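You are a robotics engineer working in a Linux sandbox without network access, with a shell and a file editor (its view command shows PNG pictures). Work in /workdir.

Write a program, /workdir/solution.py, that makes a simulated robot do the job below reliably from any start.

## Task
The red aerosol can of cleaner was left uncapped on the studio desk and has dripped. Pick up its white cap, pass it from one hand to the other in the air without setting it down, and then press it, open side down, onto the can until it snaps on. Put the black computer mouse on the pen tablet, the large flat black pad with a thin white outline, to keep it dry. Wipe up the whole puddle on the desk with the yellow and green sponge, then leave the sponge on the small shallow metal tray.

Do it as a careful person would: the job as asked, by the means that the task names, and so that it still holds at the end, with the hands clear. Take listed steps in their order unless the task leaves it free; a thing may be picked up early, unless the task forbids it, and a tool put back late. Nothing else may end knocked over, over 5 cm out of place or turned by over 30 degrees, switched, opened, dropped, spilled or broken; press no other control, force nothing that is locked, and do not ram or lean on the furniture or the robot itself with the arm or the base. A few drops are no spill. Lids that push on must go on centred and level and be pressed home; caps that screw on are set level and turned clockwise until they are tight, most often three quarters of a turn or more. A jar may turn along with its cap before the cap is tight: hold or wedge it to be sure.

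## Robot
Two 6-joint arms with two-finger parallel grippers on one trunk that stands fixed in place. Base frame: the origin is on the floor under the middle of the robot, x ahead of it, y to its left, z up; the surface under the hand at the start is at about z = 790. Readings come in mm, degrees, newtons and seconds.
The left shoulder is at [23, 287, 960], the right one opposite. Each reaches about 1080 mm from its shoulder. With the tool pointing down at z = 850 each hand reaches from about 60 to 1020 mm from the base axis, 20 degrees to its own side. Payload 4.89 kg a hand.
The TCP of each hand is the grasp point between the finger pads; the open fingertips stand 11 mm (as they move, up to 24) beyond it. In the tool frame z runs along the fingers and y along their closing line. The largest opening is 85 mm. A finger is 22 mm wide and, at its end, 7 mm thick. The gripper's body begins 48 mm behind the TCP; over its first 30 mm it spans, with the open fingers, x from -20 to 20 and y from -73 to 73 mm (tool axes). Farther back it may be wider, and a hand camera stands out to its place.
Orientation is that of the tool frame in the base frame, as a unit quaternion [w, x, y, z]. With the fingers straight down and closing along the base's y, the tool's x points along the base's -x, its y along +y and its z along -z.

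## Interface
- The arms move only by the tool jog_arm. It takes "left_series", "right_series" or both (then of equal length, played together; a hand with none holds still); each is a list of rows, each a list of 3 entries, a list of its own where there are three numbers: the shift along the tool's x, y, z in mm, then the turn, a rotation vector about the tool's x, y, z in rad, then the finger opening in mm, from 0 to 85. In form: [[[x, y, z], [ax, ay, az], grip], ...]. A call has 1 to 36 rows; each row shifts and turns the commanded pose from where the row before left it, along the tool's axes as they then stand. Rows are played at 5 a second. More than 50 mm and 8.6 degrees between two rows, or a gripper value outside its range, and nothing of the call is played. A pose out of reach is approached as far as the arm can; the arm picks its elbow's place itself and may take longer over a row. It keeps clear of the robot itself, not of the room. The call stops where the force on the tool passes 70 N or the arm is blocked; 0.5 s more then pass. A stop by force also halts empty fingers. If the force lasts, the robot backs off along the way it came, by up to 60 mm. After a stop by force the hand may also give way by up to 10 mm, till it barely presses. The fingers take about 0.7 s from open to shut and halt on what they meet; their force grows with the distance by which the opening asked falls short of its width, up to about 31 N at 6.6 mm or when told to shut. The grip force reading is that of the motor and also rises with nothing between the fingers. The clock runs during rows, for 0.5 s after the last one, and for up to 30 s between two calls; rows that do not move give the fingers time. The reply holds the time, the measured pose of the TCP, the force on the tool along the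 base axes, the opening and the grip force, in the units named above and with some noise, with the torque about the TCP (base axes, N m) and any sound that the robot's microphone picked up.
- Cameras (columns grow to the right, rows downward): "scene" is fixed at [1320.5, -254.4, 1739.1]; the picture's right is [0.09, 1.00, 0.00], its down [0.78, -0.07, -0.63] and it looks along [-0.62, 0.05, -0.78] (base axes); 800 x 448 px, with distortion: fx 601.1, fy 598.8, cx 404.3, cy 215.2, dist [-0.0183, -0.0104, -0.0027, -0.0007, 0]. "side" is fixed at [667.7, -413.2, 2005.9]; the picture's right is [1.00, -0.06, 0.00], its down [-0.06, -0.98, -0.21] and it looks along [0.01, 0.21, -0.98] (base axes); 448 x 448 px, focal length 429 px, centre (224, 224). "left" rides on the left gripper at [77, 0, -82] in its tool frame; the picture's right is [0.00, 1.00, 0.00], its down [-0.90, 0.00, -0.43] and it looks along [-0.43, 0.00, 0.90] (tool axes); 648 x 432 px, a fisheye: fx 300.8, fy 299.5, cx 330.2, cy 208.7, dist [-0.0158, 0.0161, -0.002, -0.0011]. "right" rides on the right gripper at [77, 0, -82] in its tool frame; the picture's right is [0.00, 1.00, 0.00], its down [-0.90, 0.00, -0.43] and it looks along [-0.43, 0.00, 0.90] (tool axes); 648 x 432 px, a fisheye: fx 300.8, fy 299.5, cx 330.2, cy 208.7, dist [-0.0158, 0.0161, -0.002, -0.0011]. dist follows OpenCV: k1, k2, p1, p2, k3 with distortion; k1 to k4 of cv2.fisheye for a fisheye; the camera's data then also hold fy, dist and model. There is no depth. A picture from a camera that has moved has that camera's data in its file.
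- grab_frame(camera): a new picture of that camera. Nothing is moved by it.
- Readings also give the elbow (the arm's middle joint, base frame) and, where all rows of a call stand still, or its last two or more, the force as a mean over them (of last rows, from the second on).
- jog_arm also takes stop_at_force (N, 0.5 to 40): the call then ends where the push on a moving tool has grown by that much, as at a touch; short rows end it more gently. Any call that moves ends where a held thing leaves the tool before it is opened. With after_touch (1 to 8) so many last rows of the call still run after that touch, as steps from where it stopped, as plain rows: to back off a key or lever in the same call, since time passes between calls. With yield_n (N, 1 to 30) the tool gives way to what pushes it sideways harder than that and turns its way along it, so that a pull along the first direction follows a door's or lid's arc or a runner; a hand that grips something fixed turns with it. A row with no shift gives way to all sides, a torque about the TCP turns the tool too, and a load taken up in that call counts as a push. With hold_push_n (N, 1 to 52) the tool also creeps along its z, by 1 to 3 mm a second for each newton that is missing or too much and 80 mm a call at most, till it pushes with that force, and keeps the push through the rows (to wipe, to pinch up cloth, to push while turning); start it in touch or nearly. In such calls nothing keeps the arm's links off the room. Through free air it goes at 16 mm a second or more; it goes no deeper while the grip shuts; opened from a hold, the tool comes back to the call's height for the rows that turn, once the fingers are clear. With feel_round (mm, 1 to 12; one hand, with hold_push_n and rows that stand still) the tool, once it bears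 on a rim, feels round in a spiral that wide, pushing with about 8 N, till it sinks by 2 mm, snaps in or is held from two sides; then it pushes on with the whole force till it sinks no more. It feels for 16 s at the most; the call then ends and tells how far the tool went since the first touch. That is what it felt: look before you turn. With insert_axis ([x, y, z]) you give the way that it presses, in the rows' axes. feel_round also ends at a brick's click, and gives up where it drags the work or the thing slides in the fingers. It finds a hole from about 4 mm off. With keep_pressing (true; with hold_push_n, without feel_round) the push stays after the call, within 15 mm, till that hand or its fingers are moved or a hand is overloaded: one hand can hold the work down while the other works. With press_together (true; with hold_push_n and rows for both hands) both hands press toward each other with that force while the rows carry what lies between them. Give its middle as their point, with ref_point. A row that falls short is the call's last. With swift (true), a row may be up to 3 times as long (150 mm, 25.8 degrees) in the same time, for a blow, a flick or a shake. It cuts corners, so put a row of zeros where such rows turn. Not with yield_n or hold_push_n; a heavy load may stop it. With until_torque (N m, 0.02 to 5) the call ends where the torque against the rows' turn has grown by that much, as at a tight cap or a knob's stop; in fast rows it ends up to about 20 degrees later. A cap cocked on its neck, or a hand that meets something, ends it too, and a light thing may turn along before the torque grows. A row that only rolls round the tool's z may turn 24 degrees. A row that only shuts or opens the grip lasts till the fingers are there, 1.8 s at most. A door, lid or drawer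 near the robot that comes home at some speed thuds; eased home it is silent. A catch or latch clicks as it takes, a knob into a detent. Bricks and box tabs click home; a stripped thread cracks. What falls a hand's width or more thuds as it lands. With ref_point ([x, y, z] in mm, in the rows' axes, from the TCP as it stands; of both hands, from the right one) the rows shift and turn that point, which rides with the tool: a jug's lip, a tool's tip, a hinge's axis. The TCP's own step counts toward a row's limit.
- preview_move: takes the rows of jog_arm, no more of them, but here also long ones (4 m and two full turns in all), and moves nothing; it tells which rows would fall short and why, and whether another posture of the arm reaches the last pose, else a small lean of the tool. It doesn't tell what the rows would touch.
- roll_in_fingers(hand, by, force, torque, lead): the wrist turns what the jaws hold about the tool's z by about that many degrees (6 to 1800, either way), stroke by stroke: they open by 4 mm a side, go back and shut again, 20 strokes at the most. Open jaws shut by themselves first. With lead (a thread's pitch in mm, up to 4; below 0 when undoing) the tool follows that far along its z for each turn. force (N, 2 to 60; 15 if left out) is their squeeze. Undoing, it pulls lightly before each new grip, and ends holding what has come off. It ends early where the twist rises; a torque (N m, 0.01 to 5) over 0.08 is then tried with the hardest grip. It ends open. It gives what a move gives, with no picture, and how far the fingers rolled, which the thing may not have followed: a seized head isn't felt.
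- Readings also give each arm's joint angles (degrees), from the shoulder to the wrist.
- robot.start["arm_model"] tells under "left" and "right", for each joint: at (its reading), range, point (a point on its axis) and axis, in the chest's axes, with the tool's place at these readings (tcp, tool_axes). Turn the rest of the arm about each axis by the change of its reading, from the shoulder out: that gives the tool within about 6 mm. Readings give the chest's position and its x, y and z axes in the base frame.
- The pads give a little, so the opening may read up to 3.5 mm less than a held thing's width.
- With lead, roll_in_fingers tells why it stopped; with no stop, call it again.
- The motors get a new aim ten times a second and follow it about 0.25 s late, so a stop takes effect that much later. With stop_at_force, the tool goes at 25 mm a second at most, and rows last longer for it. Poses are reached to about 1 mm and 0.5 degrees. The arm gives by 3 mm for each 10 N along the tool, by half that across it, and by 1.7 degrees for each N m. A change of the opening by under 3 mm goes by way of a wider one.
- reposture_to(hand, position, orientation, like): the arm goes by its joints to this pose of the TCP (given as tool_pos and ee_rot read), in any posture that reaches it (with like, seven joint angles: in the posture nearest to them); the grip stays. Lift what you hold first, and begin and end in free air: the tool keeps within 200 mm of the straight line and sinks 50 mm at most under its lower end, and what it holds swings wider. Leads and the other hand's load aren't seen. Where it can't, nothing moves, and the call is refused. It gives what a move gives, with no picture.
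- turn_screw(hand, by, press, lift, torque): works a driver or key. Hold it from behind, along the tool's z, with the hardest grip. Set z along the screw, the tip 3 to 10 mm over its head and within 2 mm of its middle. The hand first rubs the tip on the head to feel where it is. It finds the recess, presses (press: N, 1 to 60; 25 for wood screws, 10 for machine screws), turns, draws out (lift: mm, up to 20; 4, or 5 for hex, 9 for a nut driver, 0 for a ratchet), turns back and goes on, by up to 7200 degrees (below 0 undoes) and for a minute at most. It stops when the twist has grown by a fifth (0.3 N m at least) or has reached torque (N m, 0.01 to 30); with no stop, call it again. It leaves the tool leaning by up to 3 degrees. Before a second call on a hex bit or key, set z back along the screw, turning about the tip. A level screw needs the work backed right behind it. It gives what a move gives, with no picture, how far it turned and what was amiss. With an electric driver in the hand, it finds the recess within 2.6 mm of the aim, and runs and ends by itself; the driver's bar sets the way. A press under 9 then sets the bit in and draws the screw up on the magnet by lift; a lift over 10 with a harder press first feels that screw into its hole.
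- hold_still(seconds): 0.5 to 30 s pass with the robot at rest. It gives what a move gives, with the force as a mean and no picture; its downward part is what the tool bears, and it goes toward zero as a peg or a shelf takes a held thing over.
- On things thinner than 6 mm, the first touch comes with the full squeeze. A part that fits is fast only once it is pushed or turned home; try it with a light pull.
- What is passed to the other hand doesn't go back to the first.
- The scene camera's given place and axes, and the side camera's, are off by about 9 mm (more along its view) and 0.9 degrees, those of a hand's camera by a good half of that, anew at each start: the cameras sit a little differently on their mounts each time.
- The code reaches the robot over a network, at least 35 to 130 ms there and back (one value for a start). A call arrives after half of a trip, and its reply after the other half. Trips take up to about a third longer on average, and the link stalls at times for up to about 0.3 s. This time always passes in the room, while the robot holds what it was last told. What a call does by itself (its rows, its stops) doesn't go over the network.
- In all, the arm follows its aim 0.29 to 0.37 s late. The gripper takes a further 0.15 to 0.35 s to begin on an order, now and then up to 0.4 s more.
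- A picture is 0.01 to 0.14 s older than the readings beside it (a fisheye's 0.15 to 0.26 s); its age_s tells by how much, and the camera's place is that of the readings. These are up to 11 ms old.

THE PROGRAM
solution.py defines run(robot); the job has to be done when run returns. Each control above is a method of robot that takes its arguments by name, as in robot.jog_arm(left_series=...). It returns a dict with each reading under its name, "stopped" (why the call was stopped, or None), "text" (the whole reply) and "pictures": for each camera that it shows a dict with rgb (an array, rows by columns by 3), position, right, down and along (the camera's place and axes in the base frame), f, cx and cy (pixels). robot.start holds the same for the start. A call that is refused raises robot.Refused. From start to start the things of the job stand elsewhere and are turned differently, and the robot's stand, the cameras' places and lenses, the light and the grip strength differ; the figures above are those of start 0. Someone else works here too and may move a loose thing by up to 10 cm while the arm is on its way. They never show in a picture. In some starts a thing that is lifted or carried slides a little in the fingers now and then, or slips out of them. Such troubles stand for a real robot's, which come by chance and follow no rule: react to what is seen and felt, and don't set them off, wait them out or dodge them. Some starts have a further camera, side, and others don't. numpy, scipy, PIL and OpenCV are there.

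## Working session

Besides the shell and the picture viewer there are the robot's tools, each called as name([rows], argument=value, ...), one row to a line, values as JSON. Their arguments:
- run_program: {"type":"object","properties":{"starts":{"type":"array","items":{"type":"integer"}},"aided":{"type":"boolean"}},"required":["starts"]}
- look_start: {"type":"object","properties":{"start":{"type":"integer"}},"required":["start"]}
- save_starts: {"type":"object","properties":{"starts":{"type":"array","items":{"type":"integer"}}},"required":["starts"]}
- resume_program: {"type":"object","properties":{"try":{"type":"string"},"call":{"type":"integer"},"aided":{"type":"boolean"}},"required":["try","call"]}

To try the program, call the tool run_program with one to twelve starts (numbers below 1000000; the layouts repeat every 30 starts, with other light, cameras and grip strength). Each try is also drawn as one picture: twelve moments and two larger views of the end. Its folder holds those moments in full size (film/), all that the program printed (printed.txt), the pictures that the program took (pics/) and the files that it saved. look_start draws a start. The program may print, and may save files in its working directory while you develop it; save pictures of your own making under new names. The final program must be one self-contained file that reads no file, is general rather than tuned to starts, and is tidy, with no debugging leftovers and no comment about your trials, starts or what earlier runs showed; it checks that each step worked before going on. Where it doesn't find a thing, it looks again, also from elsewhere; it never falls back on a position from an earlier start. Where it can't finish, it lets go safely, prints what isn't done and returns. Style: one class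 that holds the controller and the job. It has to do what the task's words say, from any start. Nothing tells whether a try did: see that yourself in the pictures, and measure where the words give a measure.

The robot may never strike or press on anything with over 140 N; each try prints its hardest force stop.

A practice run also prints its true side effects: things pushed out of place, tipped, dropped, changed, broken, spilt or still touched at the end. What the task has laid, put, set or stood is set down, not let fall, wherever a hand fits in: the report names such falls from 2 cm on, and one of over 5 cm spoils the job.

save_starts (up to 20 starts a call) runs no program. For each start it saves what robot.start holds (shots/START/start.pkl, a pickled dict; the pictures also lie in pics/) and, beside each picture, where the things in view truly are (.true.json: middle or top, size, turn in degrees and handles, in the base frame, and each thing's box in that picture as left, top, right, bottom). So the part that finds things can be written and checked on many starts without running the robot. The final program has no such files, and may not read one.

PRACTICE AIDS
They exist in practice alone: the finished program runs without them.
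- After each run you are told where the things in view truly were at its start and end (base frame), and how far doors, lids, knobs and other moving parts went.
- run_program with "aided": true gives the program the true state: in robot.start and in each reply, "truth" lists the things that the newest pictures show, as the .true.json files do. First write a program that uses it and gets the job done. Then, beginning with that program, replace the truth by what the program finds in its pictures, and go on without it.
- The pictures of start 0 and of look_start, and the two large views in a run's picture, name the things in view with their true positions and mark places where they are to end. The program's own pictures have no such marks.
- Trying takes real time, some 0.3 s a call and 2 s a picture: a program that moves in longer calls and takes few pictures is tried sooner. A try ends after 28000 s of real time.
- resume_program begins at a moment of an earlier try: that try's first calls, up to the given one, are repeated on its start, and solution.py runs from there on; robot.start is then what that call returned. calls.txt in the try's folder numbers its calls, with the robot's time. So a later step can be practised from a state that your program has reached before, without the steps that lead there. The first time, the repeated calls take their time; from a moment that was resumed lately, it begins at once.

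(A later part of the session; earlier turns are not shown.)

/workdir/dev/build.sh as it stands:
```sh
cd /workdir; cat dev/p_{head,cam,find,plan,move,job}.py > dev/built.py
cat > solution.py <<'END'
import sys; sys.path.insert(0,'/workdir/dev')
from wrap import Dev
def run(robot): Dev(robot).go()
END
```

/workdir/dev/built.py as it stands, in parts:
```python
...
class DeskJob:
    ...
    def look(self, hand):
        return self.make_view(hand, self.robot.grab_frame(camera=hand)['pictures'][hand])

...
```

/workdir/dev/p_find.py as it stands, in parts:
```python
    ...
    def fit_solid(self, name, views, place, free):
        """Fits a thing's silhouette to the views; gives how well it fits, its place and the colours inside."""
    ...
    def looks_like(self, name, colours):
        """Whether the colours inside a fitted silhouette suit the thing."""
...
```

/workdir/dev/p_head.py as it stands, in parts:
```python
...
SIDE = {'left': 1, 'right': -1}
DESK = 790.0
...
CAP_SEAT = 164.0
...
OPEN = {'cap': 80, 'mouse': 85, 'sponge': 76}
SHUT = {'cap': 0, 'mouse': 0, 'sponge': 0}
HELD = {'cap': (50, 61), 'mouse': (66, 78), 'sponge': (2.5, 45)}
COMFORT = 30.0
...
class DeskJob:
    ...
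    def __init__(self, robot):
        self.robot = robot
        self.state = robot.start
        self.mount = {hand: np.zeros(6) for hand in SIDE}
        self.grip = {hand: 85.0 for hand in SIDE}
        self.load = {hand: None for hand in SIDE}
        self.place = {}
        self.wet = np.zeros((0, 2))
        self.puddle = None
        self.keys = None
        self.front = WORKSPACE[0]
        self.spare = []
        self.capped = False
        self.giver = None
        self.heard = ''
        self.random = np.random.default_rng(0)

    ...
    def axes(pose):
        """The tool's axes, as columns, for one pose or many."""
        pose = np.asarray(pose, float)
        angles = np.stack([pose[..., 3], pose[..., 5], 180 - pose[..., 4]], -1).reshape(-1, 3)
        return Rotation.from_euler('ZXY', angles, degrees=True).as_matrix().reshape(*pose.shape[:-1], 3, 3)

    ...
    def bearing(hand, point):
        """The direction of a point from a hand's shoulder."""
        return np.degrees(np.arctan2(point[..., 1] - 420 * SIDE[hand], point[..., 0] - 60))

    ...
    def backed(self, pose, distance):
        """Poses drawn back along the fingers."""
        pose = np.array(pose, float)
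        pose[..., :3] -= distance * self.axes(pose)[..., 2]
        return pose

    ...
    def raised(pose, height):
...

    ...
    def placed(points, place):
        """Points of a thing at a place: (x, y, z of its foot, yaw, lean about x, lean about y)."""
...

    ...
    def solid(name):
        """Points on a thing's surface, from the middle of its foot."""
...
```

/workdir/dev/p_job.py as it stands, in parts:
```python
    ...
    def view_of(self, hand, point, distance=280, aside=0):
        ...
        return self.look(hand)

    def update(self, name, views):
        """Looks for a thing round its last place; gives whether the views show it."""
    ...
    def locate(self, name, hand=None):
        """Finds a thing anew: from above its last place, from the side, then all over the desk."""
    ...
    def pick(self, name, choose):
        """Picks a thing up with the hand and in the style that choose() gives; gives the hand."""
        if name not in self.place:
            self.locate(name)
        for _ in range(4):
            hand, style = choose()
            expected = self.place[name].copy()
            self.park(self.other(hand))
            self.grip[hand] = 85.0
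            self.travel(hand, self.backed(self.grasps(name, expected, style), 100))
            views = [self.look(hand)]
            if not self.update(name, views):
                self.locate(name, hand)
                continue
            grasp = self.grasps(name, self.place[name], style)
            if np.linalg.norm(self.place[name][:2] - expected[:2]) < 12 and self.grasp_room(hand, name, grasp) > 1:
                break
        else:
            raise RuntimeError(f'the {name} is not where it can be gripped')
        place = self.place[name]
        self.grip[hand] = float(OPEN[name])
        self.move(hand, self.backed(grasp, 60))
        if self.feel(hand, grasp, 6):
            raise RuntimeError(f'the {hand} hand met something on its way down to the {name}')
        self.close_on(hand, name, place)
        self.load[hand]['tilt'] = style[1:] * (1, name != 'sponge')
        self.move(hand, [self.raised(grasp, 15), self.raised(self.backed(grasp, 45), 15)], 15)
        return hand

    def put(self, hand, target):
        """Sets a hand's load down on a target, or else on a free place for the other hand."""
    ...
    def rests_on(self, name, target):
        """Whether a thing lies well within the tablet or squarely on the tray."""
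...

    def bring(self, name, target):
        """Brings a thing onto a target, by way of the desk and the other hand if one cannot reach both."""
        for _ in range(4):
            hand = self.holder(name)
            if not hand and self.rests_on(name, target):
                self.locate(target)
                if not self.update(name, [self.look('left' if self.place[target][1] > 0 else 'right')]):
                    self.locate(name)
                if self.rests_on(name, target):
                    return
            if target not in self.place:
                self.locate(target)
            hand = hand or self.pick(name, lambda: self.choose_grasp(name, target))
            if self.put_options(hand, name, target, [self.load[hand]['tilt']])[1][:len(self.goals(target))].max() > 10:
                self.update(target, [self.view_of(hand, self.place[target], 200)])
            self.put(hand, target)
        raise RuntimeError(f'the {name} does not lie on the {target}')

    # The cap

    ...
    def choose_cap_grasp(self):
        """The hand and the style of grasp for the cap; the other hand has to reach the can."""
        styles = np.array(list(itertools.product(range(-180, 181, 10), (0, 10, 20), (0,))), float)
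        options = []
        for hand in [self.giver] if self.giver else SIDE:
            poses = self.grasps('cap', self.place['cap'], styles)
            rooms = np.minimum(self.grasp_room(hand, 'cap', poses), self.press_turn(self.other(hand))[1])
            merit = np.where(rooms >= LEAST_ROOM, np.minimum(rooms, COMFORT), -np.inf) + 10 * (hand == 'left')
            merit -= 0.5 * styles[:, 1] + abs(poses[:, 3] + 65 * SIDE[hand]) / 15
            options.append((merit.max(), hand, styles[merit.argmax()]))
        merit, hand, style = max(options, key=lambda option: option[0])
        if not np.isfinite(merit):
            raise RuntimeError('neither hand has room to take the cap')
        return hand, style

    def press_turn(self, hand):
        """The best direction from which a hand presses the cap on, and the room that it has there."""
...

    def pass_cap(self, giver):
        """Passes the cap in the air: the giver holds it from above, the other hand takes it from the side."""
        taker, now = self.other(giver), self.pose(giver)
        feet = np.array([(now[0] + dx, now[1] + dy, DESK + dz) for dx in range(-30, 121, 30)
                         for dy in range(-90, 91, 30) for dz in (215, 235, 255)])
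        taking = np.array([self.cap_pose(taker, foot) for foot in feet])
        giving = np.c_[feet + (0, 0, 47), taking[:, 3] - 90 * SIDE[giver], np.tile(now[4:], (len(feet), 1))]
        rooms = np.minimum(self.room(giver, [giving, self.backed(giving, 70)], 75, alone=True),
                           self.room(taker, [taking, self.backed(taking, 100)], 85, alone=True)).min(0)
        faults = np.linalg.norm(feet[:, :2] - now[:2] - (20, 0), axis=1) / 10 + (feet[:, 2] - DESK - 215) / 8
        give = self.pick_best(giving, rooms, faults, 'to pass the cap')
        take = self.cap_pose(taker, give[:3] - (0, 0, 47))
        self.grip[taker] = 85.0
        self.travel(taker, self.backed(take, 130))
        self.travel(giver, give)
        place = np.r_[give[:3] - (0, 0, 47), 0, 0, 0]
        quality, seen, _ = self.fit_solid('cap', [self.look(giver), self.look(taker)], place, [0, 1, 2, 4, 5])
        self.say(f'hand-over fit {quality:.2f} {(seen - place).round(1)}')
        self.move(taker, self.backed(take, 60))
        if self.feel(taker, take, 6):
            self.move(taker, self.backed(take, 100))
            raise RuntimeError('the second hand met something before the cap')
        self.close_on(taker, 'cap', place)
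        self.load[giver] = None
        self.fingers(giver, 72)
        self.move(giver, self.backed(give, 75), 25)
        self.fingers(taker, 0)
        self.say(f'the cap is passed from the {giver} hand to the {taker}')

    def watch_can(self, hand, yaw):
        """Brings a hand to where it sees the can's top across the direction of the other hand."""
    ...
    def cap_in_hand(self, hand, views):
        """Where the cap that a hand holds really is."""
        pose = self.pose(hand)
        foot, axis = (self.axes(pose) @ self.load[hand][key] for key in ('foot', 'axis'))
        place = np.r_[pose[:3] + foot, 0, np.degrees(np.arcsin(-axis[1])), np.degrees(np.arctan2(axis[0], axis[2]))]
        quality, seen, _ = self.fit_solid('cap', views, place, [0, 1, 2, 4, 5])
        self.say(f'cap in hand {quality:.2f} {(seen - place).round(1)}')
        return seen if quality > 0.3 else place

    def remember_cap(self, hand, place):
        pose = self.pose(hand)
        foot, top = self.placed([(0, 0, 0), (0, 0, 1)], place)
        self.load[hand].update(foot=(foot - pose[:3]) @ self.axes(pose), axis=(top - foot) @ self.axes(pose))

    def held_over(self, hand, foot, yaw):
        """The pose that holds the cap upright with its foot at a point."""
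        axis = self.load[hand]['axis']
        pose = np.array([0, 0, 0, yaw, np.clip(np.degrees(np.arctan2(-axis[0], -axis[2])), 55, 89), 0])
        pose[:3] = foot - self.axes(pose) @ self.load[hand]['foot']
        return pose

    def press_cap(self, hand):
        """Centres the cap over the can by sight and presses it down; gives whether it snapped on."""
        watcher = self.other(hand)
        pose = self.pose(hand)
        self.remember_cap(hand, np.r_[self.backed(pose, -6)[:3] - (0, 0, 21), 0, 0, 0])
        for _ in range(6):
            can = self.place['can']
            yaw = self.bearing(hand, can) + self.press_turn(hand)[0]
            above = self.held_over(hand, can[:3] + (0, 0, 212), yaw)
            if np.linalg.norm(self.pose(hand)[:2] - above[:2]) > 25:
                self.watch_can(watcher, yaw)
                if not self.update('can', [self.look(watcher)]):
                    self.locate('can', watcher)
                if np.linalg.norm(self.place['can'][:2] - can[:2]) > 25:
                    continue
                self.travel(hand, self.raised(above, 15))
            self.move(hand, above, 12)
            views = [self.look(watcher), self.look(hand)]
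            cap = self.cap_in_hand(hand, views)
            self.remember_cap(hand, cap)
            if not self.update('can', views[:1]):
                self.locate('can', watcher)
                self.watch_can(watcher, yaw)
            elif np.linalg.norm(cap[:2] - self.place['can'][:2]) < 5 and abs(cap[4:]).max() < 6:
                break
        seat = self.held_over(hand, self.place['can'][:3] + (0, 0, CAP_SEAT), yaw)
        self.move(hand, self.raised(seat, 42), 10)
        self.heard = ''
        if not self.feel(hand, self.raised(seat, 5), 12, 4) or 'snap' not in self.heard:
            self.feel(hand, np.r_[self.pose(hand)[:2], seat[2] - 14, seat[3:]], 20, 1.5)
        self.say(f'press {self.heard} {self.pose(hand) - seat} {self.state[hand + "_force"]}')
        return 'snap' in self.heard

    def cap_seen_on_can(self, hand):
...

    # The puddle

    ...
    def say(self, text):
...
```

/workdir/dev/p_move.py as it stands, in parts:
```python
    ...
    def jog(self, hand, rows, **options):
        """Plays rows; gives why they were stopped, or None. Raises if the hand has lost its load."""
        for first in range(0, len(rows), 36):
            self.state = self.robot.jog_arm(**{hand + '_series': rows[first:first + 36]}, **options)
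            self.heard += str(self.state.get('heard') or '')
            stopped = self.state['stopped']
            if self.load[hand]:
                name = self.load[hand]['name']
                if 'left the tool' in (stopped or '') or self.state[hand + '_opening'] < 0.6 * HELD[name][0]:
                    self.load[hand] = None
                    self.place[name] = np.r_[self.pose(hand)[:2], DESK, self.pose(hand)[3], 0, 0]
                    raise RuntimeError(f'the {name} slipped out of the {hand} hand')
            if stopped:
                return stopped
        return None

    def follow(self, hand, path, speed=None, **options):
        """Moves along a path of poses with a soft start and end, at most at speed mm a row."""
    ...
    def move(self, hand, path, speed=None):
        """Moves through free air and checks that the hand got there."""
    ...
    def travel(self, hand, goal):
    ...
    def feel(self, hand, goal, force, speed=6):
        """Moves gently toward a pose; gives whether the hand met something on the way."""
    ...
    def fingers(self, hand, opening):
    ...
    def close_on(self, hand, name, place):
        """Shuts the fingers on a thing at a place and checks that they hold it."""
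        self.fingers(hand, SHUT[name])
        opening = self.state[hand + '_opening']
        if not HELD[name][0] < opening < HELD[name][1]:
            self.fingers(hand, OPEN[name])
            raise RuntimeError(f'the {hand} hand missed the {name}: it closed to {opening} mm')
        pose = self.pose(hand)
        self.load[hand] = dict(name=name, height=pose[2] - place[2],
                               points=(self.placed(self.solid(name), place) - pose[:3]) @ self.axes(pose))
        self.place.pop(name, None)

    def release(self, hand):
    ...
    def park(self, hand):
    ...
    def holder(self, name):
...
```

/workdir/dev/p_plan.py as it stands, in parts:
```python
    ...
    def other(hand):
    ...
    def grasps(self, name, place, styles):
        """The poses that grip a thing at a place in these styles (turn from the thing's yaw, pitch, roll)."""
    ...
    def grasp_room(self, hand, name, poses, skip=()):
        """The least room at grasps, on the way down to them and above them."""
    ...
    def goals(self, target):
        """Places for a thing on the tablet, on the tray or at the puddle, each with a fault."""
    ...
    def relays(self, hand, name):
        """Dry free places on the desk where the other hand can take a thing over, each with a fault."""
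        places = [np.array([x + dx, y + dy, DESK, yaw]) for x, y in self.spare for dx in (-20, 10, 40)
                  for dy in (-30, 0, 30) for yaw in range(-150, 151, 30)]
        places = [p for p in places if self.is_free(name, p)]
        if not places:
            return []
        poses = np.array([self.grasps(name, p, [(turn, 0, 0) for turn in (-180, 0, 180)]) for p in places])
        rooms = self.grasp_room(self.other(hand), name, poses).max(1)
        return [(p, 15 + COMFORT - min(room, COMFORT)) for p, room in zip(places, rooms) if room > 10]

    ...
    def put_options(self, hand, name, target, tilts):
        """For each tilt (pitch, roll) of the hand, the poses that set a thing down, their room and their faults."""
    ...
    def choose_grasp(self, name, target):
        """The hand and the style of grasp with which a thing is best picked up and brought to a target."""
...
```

View /workdir/dev/m1.png

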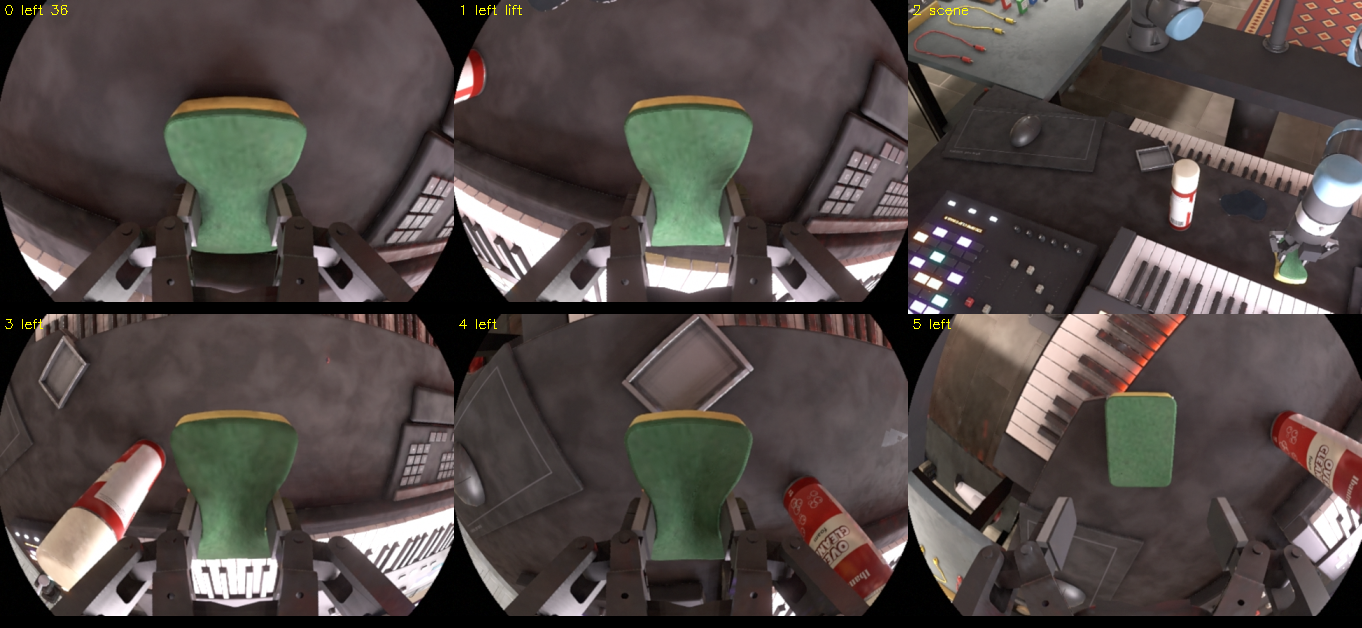

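```bash
cd /workdir; python - <<'E'
import re
def sub(f,a,b,n=1):
    s=open(f).read(); assert s.count(a)>=1,(f,a); open(f,'w').write(s.replace(a,b) if n==0 else s.replace(a,b,n))
H,M,J,P,F='dev/p_head.py','dev/p_move.py','dev/p_job.py','dev/p_plan.py','dev/p_find.py'
sub(H,"'sponge': 0}","'sponge': 35}")
sub(H,"'sponge': (2.5, 45)}","'sponge': (35.7, 50)}")
sub(M,"""                if 'left the tool' in (stopped or '') or self.state[hand + '_opening'] < 0.6 * HELD[name][0]:""",
"""                empty = self.state[hand + '_gripper_force'] < 2 or self.state[hand + '_opening'] < 0.7 * HELD[name][0]
                if empty or 'left the tool' in (stopped or ''):""")
sub(M,"""        self.load[hand] = dict(name=name, height=pose[2] - place[2],
                               points=(self.placed(self.solid(name), place) - pose[:3]) @ self.axes(pose))
        self.place.pop(name, None)
""","""        self.load[hand] = dict(name=name, height=pose[2] - place[2])
        self.remember_load(hand, place)
        self.place.pop(name, None)

    def remember_load(self, hand, place):
        \"\"\"Notes how the thing at this place sits in the hand: its surface, foot and upward axis in the tool frame.\"\"\"
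        pose, load = self.pose(hand), self.load[hand]
        points, (foot, top) = ((self.placed(p, place) - pose[:3]) @ self.axes(pose)
                               for p in (self.solid(load['name']), [(0, 0, 0), (0, 0, 1)]))
        load.update(points=points, foot=foot, axis=top - foot)
""")
sub(M,"""        self.load[hand] = None
        self.fingers(hand, OPEN[name] + 4 * (OPEN[name] < 81))
""","""        self.load[hand] = None
        for opening in (46, 56, 66, 80) if name == 'sponge' else (85,):
            self.fingers(hand, opening)
""")
s=open(J).read()
a=s.index("    def bring(self"); b=s.index("    # The cap")
s=s[:a]+'''    def check_on(self, name, target):
        """Looks from two sides whether a thing lies on its target, which it may hide."""
        hand = 'left' if self.place[name][1] > self.reach_of_left else 'right'
        self.park(self.other(hand))
        views = [self.view_of(hand, self.place[name], 300, aside) for aside in (0, 80)]
        if not self.update(name, views):
            self.locate(name)
            return False
        if target == 'tablet':
            if not self.update(target, views):
                self.locate(target)
            return self.rests_on(name, target)
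        _, place, _ = self.fit_solid(name, views, self.place[name], [0, 1, 2, 3])
        self.say(f'  check {place}')
        if place[2] > DESK + 7 and self.rests_on(name, target):
            return True
        self.update(target, views)
        return False

    def bring(self, name, target):
        """Brings a thing onto a target, by way of the desk and the other hand if one cannot reach both."""
        for _ in range(4):
            hand = self.holder(name)
            if not hand and self.rests_on(name, target) and self.check_on(name, target):
                return
            if target not in self.place:
                self.locate(target)
            hand = hand or self.pick(name, lambda: self.choose_grasp(name, target))
            if self.put_options(hand, name, target, [self.load[hand]['tilt']])[1][:len(self.goals(target))].max() > 10:
                if not self.update(target, [self.view_of(hand, self.place[target], 200)]):
                    self.locate(target, hand)
            self.put(hand, target)
        raise RuntimeError(f'the {name} does not lie on the {target}')

'''.replace('self.reach_of_left','-100')+s[b:]
a=s.index("    def remember_cap"); b=s.index("    # The puddle")
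s=s[:a]+'''    def held_over(self, hand, foot, yaw):
        """The pose that holds the cap upright with its foot at a point."""
        axis = self.load[hand]['axis']
        pose = np.array([0, 0, 0, yaw, np.clip(np.degrees(np.arctan2(-axis[0], -axis[2])), -30, 89), 0])
        pose[:3] = foot - self.axes(pose) @ self.load[hand]['foot']
        return pose

    def press_cap(self, hand):
        """Centres the cap over the can by sight and presses it down; gives whether it holds there."""
        watcher = self.other(hand)
        for _ in range(6):
            can = self.place['can']
            yaw = self.bearing(hand, can) + self.press_turn(hand)[0]
            above = self.held_over(hand, can[:3] + (0, 0, 212), yaw)
            if np.linalg.norm(self.pose(hand)[:2] - above[:2]) > 25:
                self.watch_can(watcher, yaw)
                if not self.update('can', [self.look(watcher)]):
                    self.locate('can', watcher)
                if np.linalg.norm(self.place['can'][:2] - can[:2]) > 25:
                    continue
                self.travel(hand, self.raised(above, 15))
            self.move(hand, above, 12)
            views = [self.look(watcher), self.look(hand)]
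            cap = self.cap_in_hand(hand, views)
            self.remember_load(hand, cap)
            if not self.update('can', views[:1]):
                self.locate('can', watcher)
                self.watch_can(watcher, yaw)
            elif np.linalg.norm(cap[:2] - self.place['can'][:2]) < 5 and abs(cap[4:]).max() < 6:
                break
        else:
            raise RuntimeError('the cap is not centred and level over the can')
        seat = self.held_over(hand, self.place['can'][:3] + (0, 0, CAP_SEAT), yaw)
        self.move(hand, self.raised(seat, 42), 10)
        self.heard = ''
        self.feel(hand, self.raised(seat, 5), 12, 4)
        for force in (20, 8):
            if force < 10 or 'snap' not in self.heard:
                self.feel(hand, np.r_[self.pose(hand)[:2], seat[2] - 14, seat[3:]], force, 1.5)
        self.say(f'  press {self.heard} {self.pose(hand) - seat} {self.state[hand + "_force"]}')
        if 'snap' in self.heard:
            return True
        self.follow(hand, self.raised(seat, 4), 1.5)
        if self.feel(hand, self.raised(seat, 15), 1.5, 1):
            self.feel(hand, self.raised(seat, -5), 6, 1)
            return True
        self.move(hand, above, 12)
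        return False

    def cap_seen_on_can(self, hand):
        """Whether the hand's camera shows the cap seated on the can."""
        views = [self.look(hand)]
        self.update('can', views)
        place = self.place['can'] + (0, 0, CAP_SEAT, 0, 0, 0)
        quality, seen, colours = self.fit_solid('cap', views, place, [2, 4, 5])
        self.say(f'  cap on can {quality:.2f} {(seen - place).round(1)}')
        return quality > 0.3 and self.looks_like('cap', colours) and abs(seen[2] - place[2]) < 6

    def cap_can(self):
        """Picks the cap up, passes it to the other hand and presses it onto the can."""
        if 'can' not in self.place:
            self.locate('can')
        if not self.holder('cap'):
            hand = self.pick('cap', self.choose_cap_grasp)
            self.giver = self.giver or hand
        taker = self.other(self.giver)
        if self.load[self.giver]:
            self.pass_cap(self.giver)
        if not self.press_cap(taker):
            raise RuntimeError('the cap did not snap on')
        self.release(taker)
        self.capped = True
        self.move(taker, self.backed(self.pose(taker), 90), 20)
        if not self.cap_seen_on_can(self.giver):
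            self.say('the cap is not seen on the can')

'''+s[b:]
s=s.replace("""        for hand in [self.giver] if self.giver else SIDE:
            poses = self.grasps('cap', self.place['cap'], styles)
            rooms = np.minimum(self.grasp_room(hand, 'cap', poses), self.press_turn(self.other(hand))[1])
""","""        for hand in [self.other(self.giver)] if self.passed else [self.giver] if self.giver else SIDE:
            poses = self.grasps('cap', self.place['cap'], styles)
            rooms = self.grasp_room(hand, 'cap', poses)
            rooms = rooms if self.passed else np.minimum(rooms, self.press_turn(self.other(hand))[1])
""")
s=s.replace("""        self.load[giver] = None
        self.fingers(giver, 72)
""","""        self.load[giver], self.passed = None, True
        self.fingers(giver, 72)
""")
s=s.replace("""        self.close_on(hand, name, place)
        self.load[hand]['tilt']""","""        self.close_on(hand, name, place)
        self.spare.append(place[:2])
        self.load[hand]['tilt']""")
s=s.replace("f'hand-over fit","f'  hand-over fit").replace("f'cap in hand","f'  cap in hand")
open(J,'w').write(s)
sub(H,"        self.giver = None\n","        self.giver = None\n        self.passed = False\n")
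sub(P,"for x, y in self.spare for dx","for x, y in self.spare[:1] + self.spare[-2:] for dx")
E
bash dev/build.sh; time python dev/setup.py 2>&1 | tail -40; cat dev/setup.py
```

```text
0 mouse right yaw93 p0 r0 room 60 -> [ 160. -310.] room 36 f0 | sponge left yaw-100 p0 r0 room 17 -> [  9. 155.] room 60 f0 5.1
1 mouse left yaw-90 p0 r0 room 8 -> [-20. -30.] room 46 f15 | sponge left yaw-105 p0 r15 room 22 -> [  9. 155.] room 60 f0 4.2
2 mouse right yaw82 p10 r0 room 58 -> [ 160. -310.] room 32 f0 | sponge left yaw-69 p0 r0 room 14 -> [  9. 155.] room 60 f0 3.4
3 mouse right yaw-27 p0 r0 room 32 -> [ 160. -310.] room 36 f0 | sponge left yaw-90 p0 r0 room 20 -> [  9. 155.] room 60 f0 3.7
4 mouse right yaw129 p0 r0 room 60 -> [ 160. -310.] room 36 f0 | sponge left yaw7 p0 r0 room 56 -> [  9. 155.] room 60 f0 4.1
5 mouse right yaw6 p10 r0 room 60 -> [ 160. -310.] room 32 f0 | sponge left yaw-101 p0 r15 room 9 -> [  9. 155.] room 60 f0 3.4
6 mouse right yaw-10 p20 r0 room 47 -> [ 160. -310.] room 32 f0 | sponge left yaw48 p0 r0 room 26 -> [  9. 155.] room 60 f0 3.0
7 mouse right yaw123 p0 r0 room 60 -> [ 160. -310.] room 36 f0 | sponge left yaw-90 p0 r0 room 20 -> [  9. 155.] room 60 f0 1.8
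8 mouse right yaw135 p0 r0 room 60 -> [ 160. -310.] room 36 f0 | sponge left yaw13 p0 r0 room 41 -> [  9. 155.] room 60 f0 2.4
9 mouse right yaw-16 p0 r0 room 60 -> [  45. -475.] room 60 f0 | sponge left yaw14 p0 r0 room 47 -> [  9. 155.] room 60 f0 2.5
10 mouse right yaw-3 p0 r0 room 60 -> [ 160. -310.] room 36 f0 | sponge left yaw-159 p0 r0 room 27 -> [  9. 155.] room 60 f0 2.4
11 mouse right yaw-11 p0 r0 room 60 -> [ 160. -310.] room 36 f0 | sponge left yaw45 p20 r0 room 27 -> [  9. 155.] room 60 f0 2.2
12 mouse right yaw121 p0 r0 room 60 -> [  74. -515.] room 60 f0 | sponge left yaw29 p0 r0 room 51 -> [  9. 155.] room 60 f0 3.7
13 mouse right yaw18 p10 r0 room 57 -> [ 160. -310.] room 32 f0 | sponge left yaw-85 p10 r0 room 27 -> [  9. 155.] room 60 f0 2.6
14 mouse right yaw94 p0 r0 room 53 -> [ 160. -310.] room 36 f0 | sponge left yaw15 p0 r0 room 25 -> [  9. 155.] room 51 f0 3.1
15 mouse right yaw1 p10 r0 room 60 -> [ 160. -310.] room 32 f0 | sponge left yaw17 p0 r0 room 24 -> [  9. 155.] room 60 f0 3.3
16 mouse right yaw6 p0 r0 room 60 -> [ 160. -310.] room 36 f0 | sponge left yaw-113 p0 r15 room 25 -> [  9. 155.] room 60 f0 2.8
17 mouse left yaw-46 p0 r0 room 60 -> [-20. -30.] room 46 f15 | sponge left yaw-52 p20 r0 room 18 -> [  9. 155.] room 60 f0 3.2
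18 mouse right yaw60 p10 r0 room 60 -> [ 160. -310.] room 32 f0 | sponge left yaw-55 p0 r0 room 36 -> [  9. 155.] room 60 f0 1.7
19 mouse right yaw117 p0 r0 room 60 -> [ 160. -310.] room 36 f0 | sponge left yaw-90 p0 r0 room 20 -> [  9. 155.] room 60 f0 1.8
20 mouse right yaw19 p10 r0 room 39 -> [  70. -482.] room 60 f0 | sponge left yaw-89 p0 r15 room 18 -> [  9. 155.] room 60 f0 2.2
21 mouse left yaw-57 p0 r0 room 38 -> [-20. -30.] room 45 f15 | sponge left yaw-101 p0 r15 room 17 -> [  9. 155.] room 60 f0 2.8
22 mouse right yaw60 p0 r0 room 60 -> [ 160. -310.] room 36 f0 | sponge left yaw-25 p0 r0 room 37 -> [  9. 155.] room 60 f0 1.7
23 mouse right yaw91 p0 r0 room 60 -> [ 160. -310.] room 36 f0 | sponge left yaw-88 p0 r0 room 24 -> [  9. 155.] room 60 f0 3.1
24 mouse right yaw71 p20 r0 room 20 -> [ 108. -508.] room 46 f0 | sponge right yaw80 p0 r-15 room 22 -> [  9. 155.] room 60 f0 3.4
25 mouse right yaw-24 p0 r0 room 60 -> [ 160. -310.] room 36 f0 | sponge left yaw-96 p0 r15 room 18 -> [  9. 155.] room 60 f0 2.0
26 mouse left yaw19 p0 r0 room 52 -> [-20. -30.] room 45 f15 | sponge right yaw81 p10 r-15 room 5 -> [  9. 155.] room 31 f0 3.6
27 mouse right yaw-2 p20 r0 room 35 -> [  64. -525.] room 60 f0 | sponge left yaw-74 p0 r0 room 60 -> [  9. 155.] room 60 f0 2.3
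28 mouse right yaw-23 p0 r0 room 60 -> [  46. -466.] room 60 f0 | sponge left yaw-87 p0 r0 room 44 -> [  9. 155.] room 60 f0 2.1
29 mouse right yaw3 p10 r0 room 37 -> [  84. -516.] room 60 f0 | sponge left yaw-117 p0 r15 room 20 -> [  9. 155.] room 60 f0 2.5
from off import *
def setup(s,capped=True):
    st=pickle.load(open(f'/workdir/shots/{s}/start.pkl','rb')); st=dict(st); j=job(st); o=layout(s)
    for n,p in o.items(): j.place[n]=np.array([p[0],p[1],790,p[2],0,0.])
    l=o['cap'][:2]; j.keys=l+(231,-72); j.spare=[l]
    g=np.mgrid[-46:47:3,-59:60:3].reshape(2,-1).T; j.puddle=j.wet=g[(g[:,0]/47)**2+(g[:,1]/60)**2<1]+l+(9,155); j.front=j.puddle[:,0].min()
    if capped: j.capped=True; del j.place['cap']
    return j,o
if __name__=='__main__':
  for s in range(30):
    j,o=setup(s); t=time.time(); out=[]
    for n,tg in (('mouse','tablet'),('sponge','puddle')):
        try:
            h,st=j.choose_grasp(n,tg); g=j.grasps(n,j.place[n],st); r=j.grasp_room(h,n,g)
            P,R,F=j.put_options(h,n,tg,[(st[1],0)]); p=j.pick_best(P,R,F,''); k=np.argmin(abs(P.reshape(-1,6)-p).sum(1))
            out.append(f'{n} {h} yaw{g[3]:.0f} p{g[4]:.0f} r{g[5]:.0f} room {r:.0f} -> {(p[:2]-o["cap"][:2]).round()} room {R.ravel()[k]:.0f} f{F[k,0]:.0f}')
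        except RuntimeError as e: out.append(str(e))
        if n=='mouse': j.place['mouse'][:2]=o['tablet'][:2]
    print(s,' | '.join(out),round(time.time()-t,1))
real	1m28.645s
user	1m22.773s
sys	0m4.812s
```

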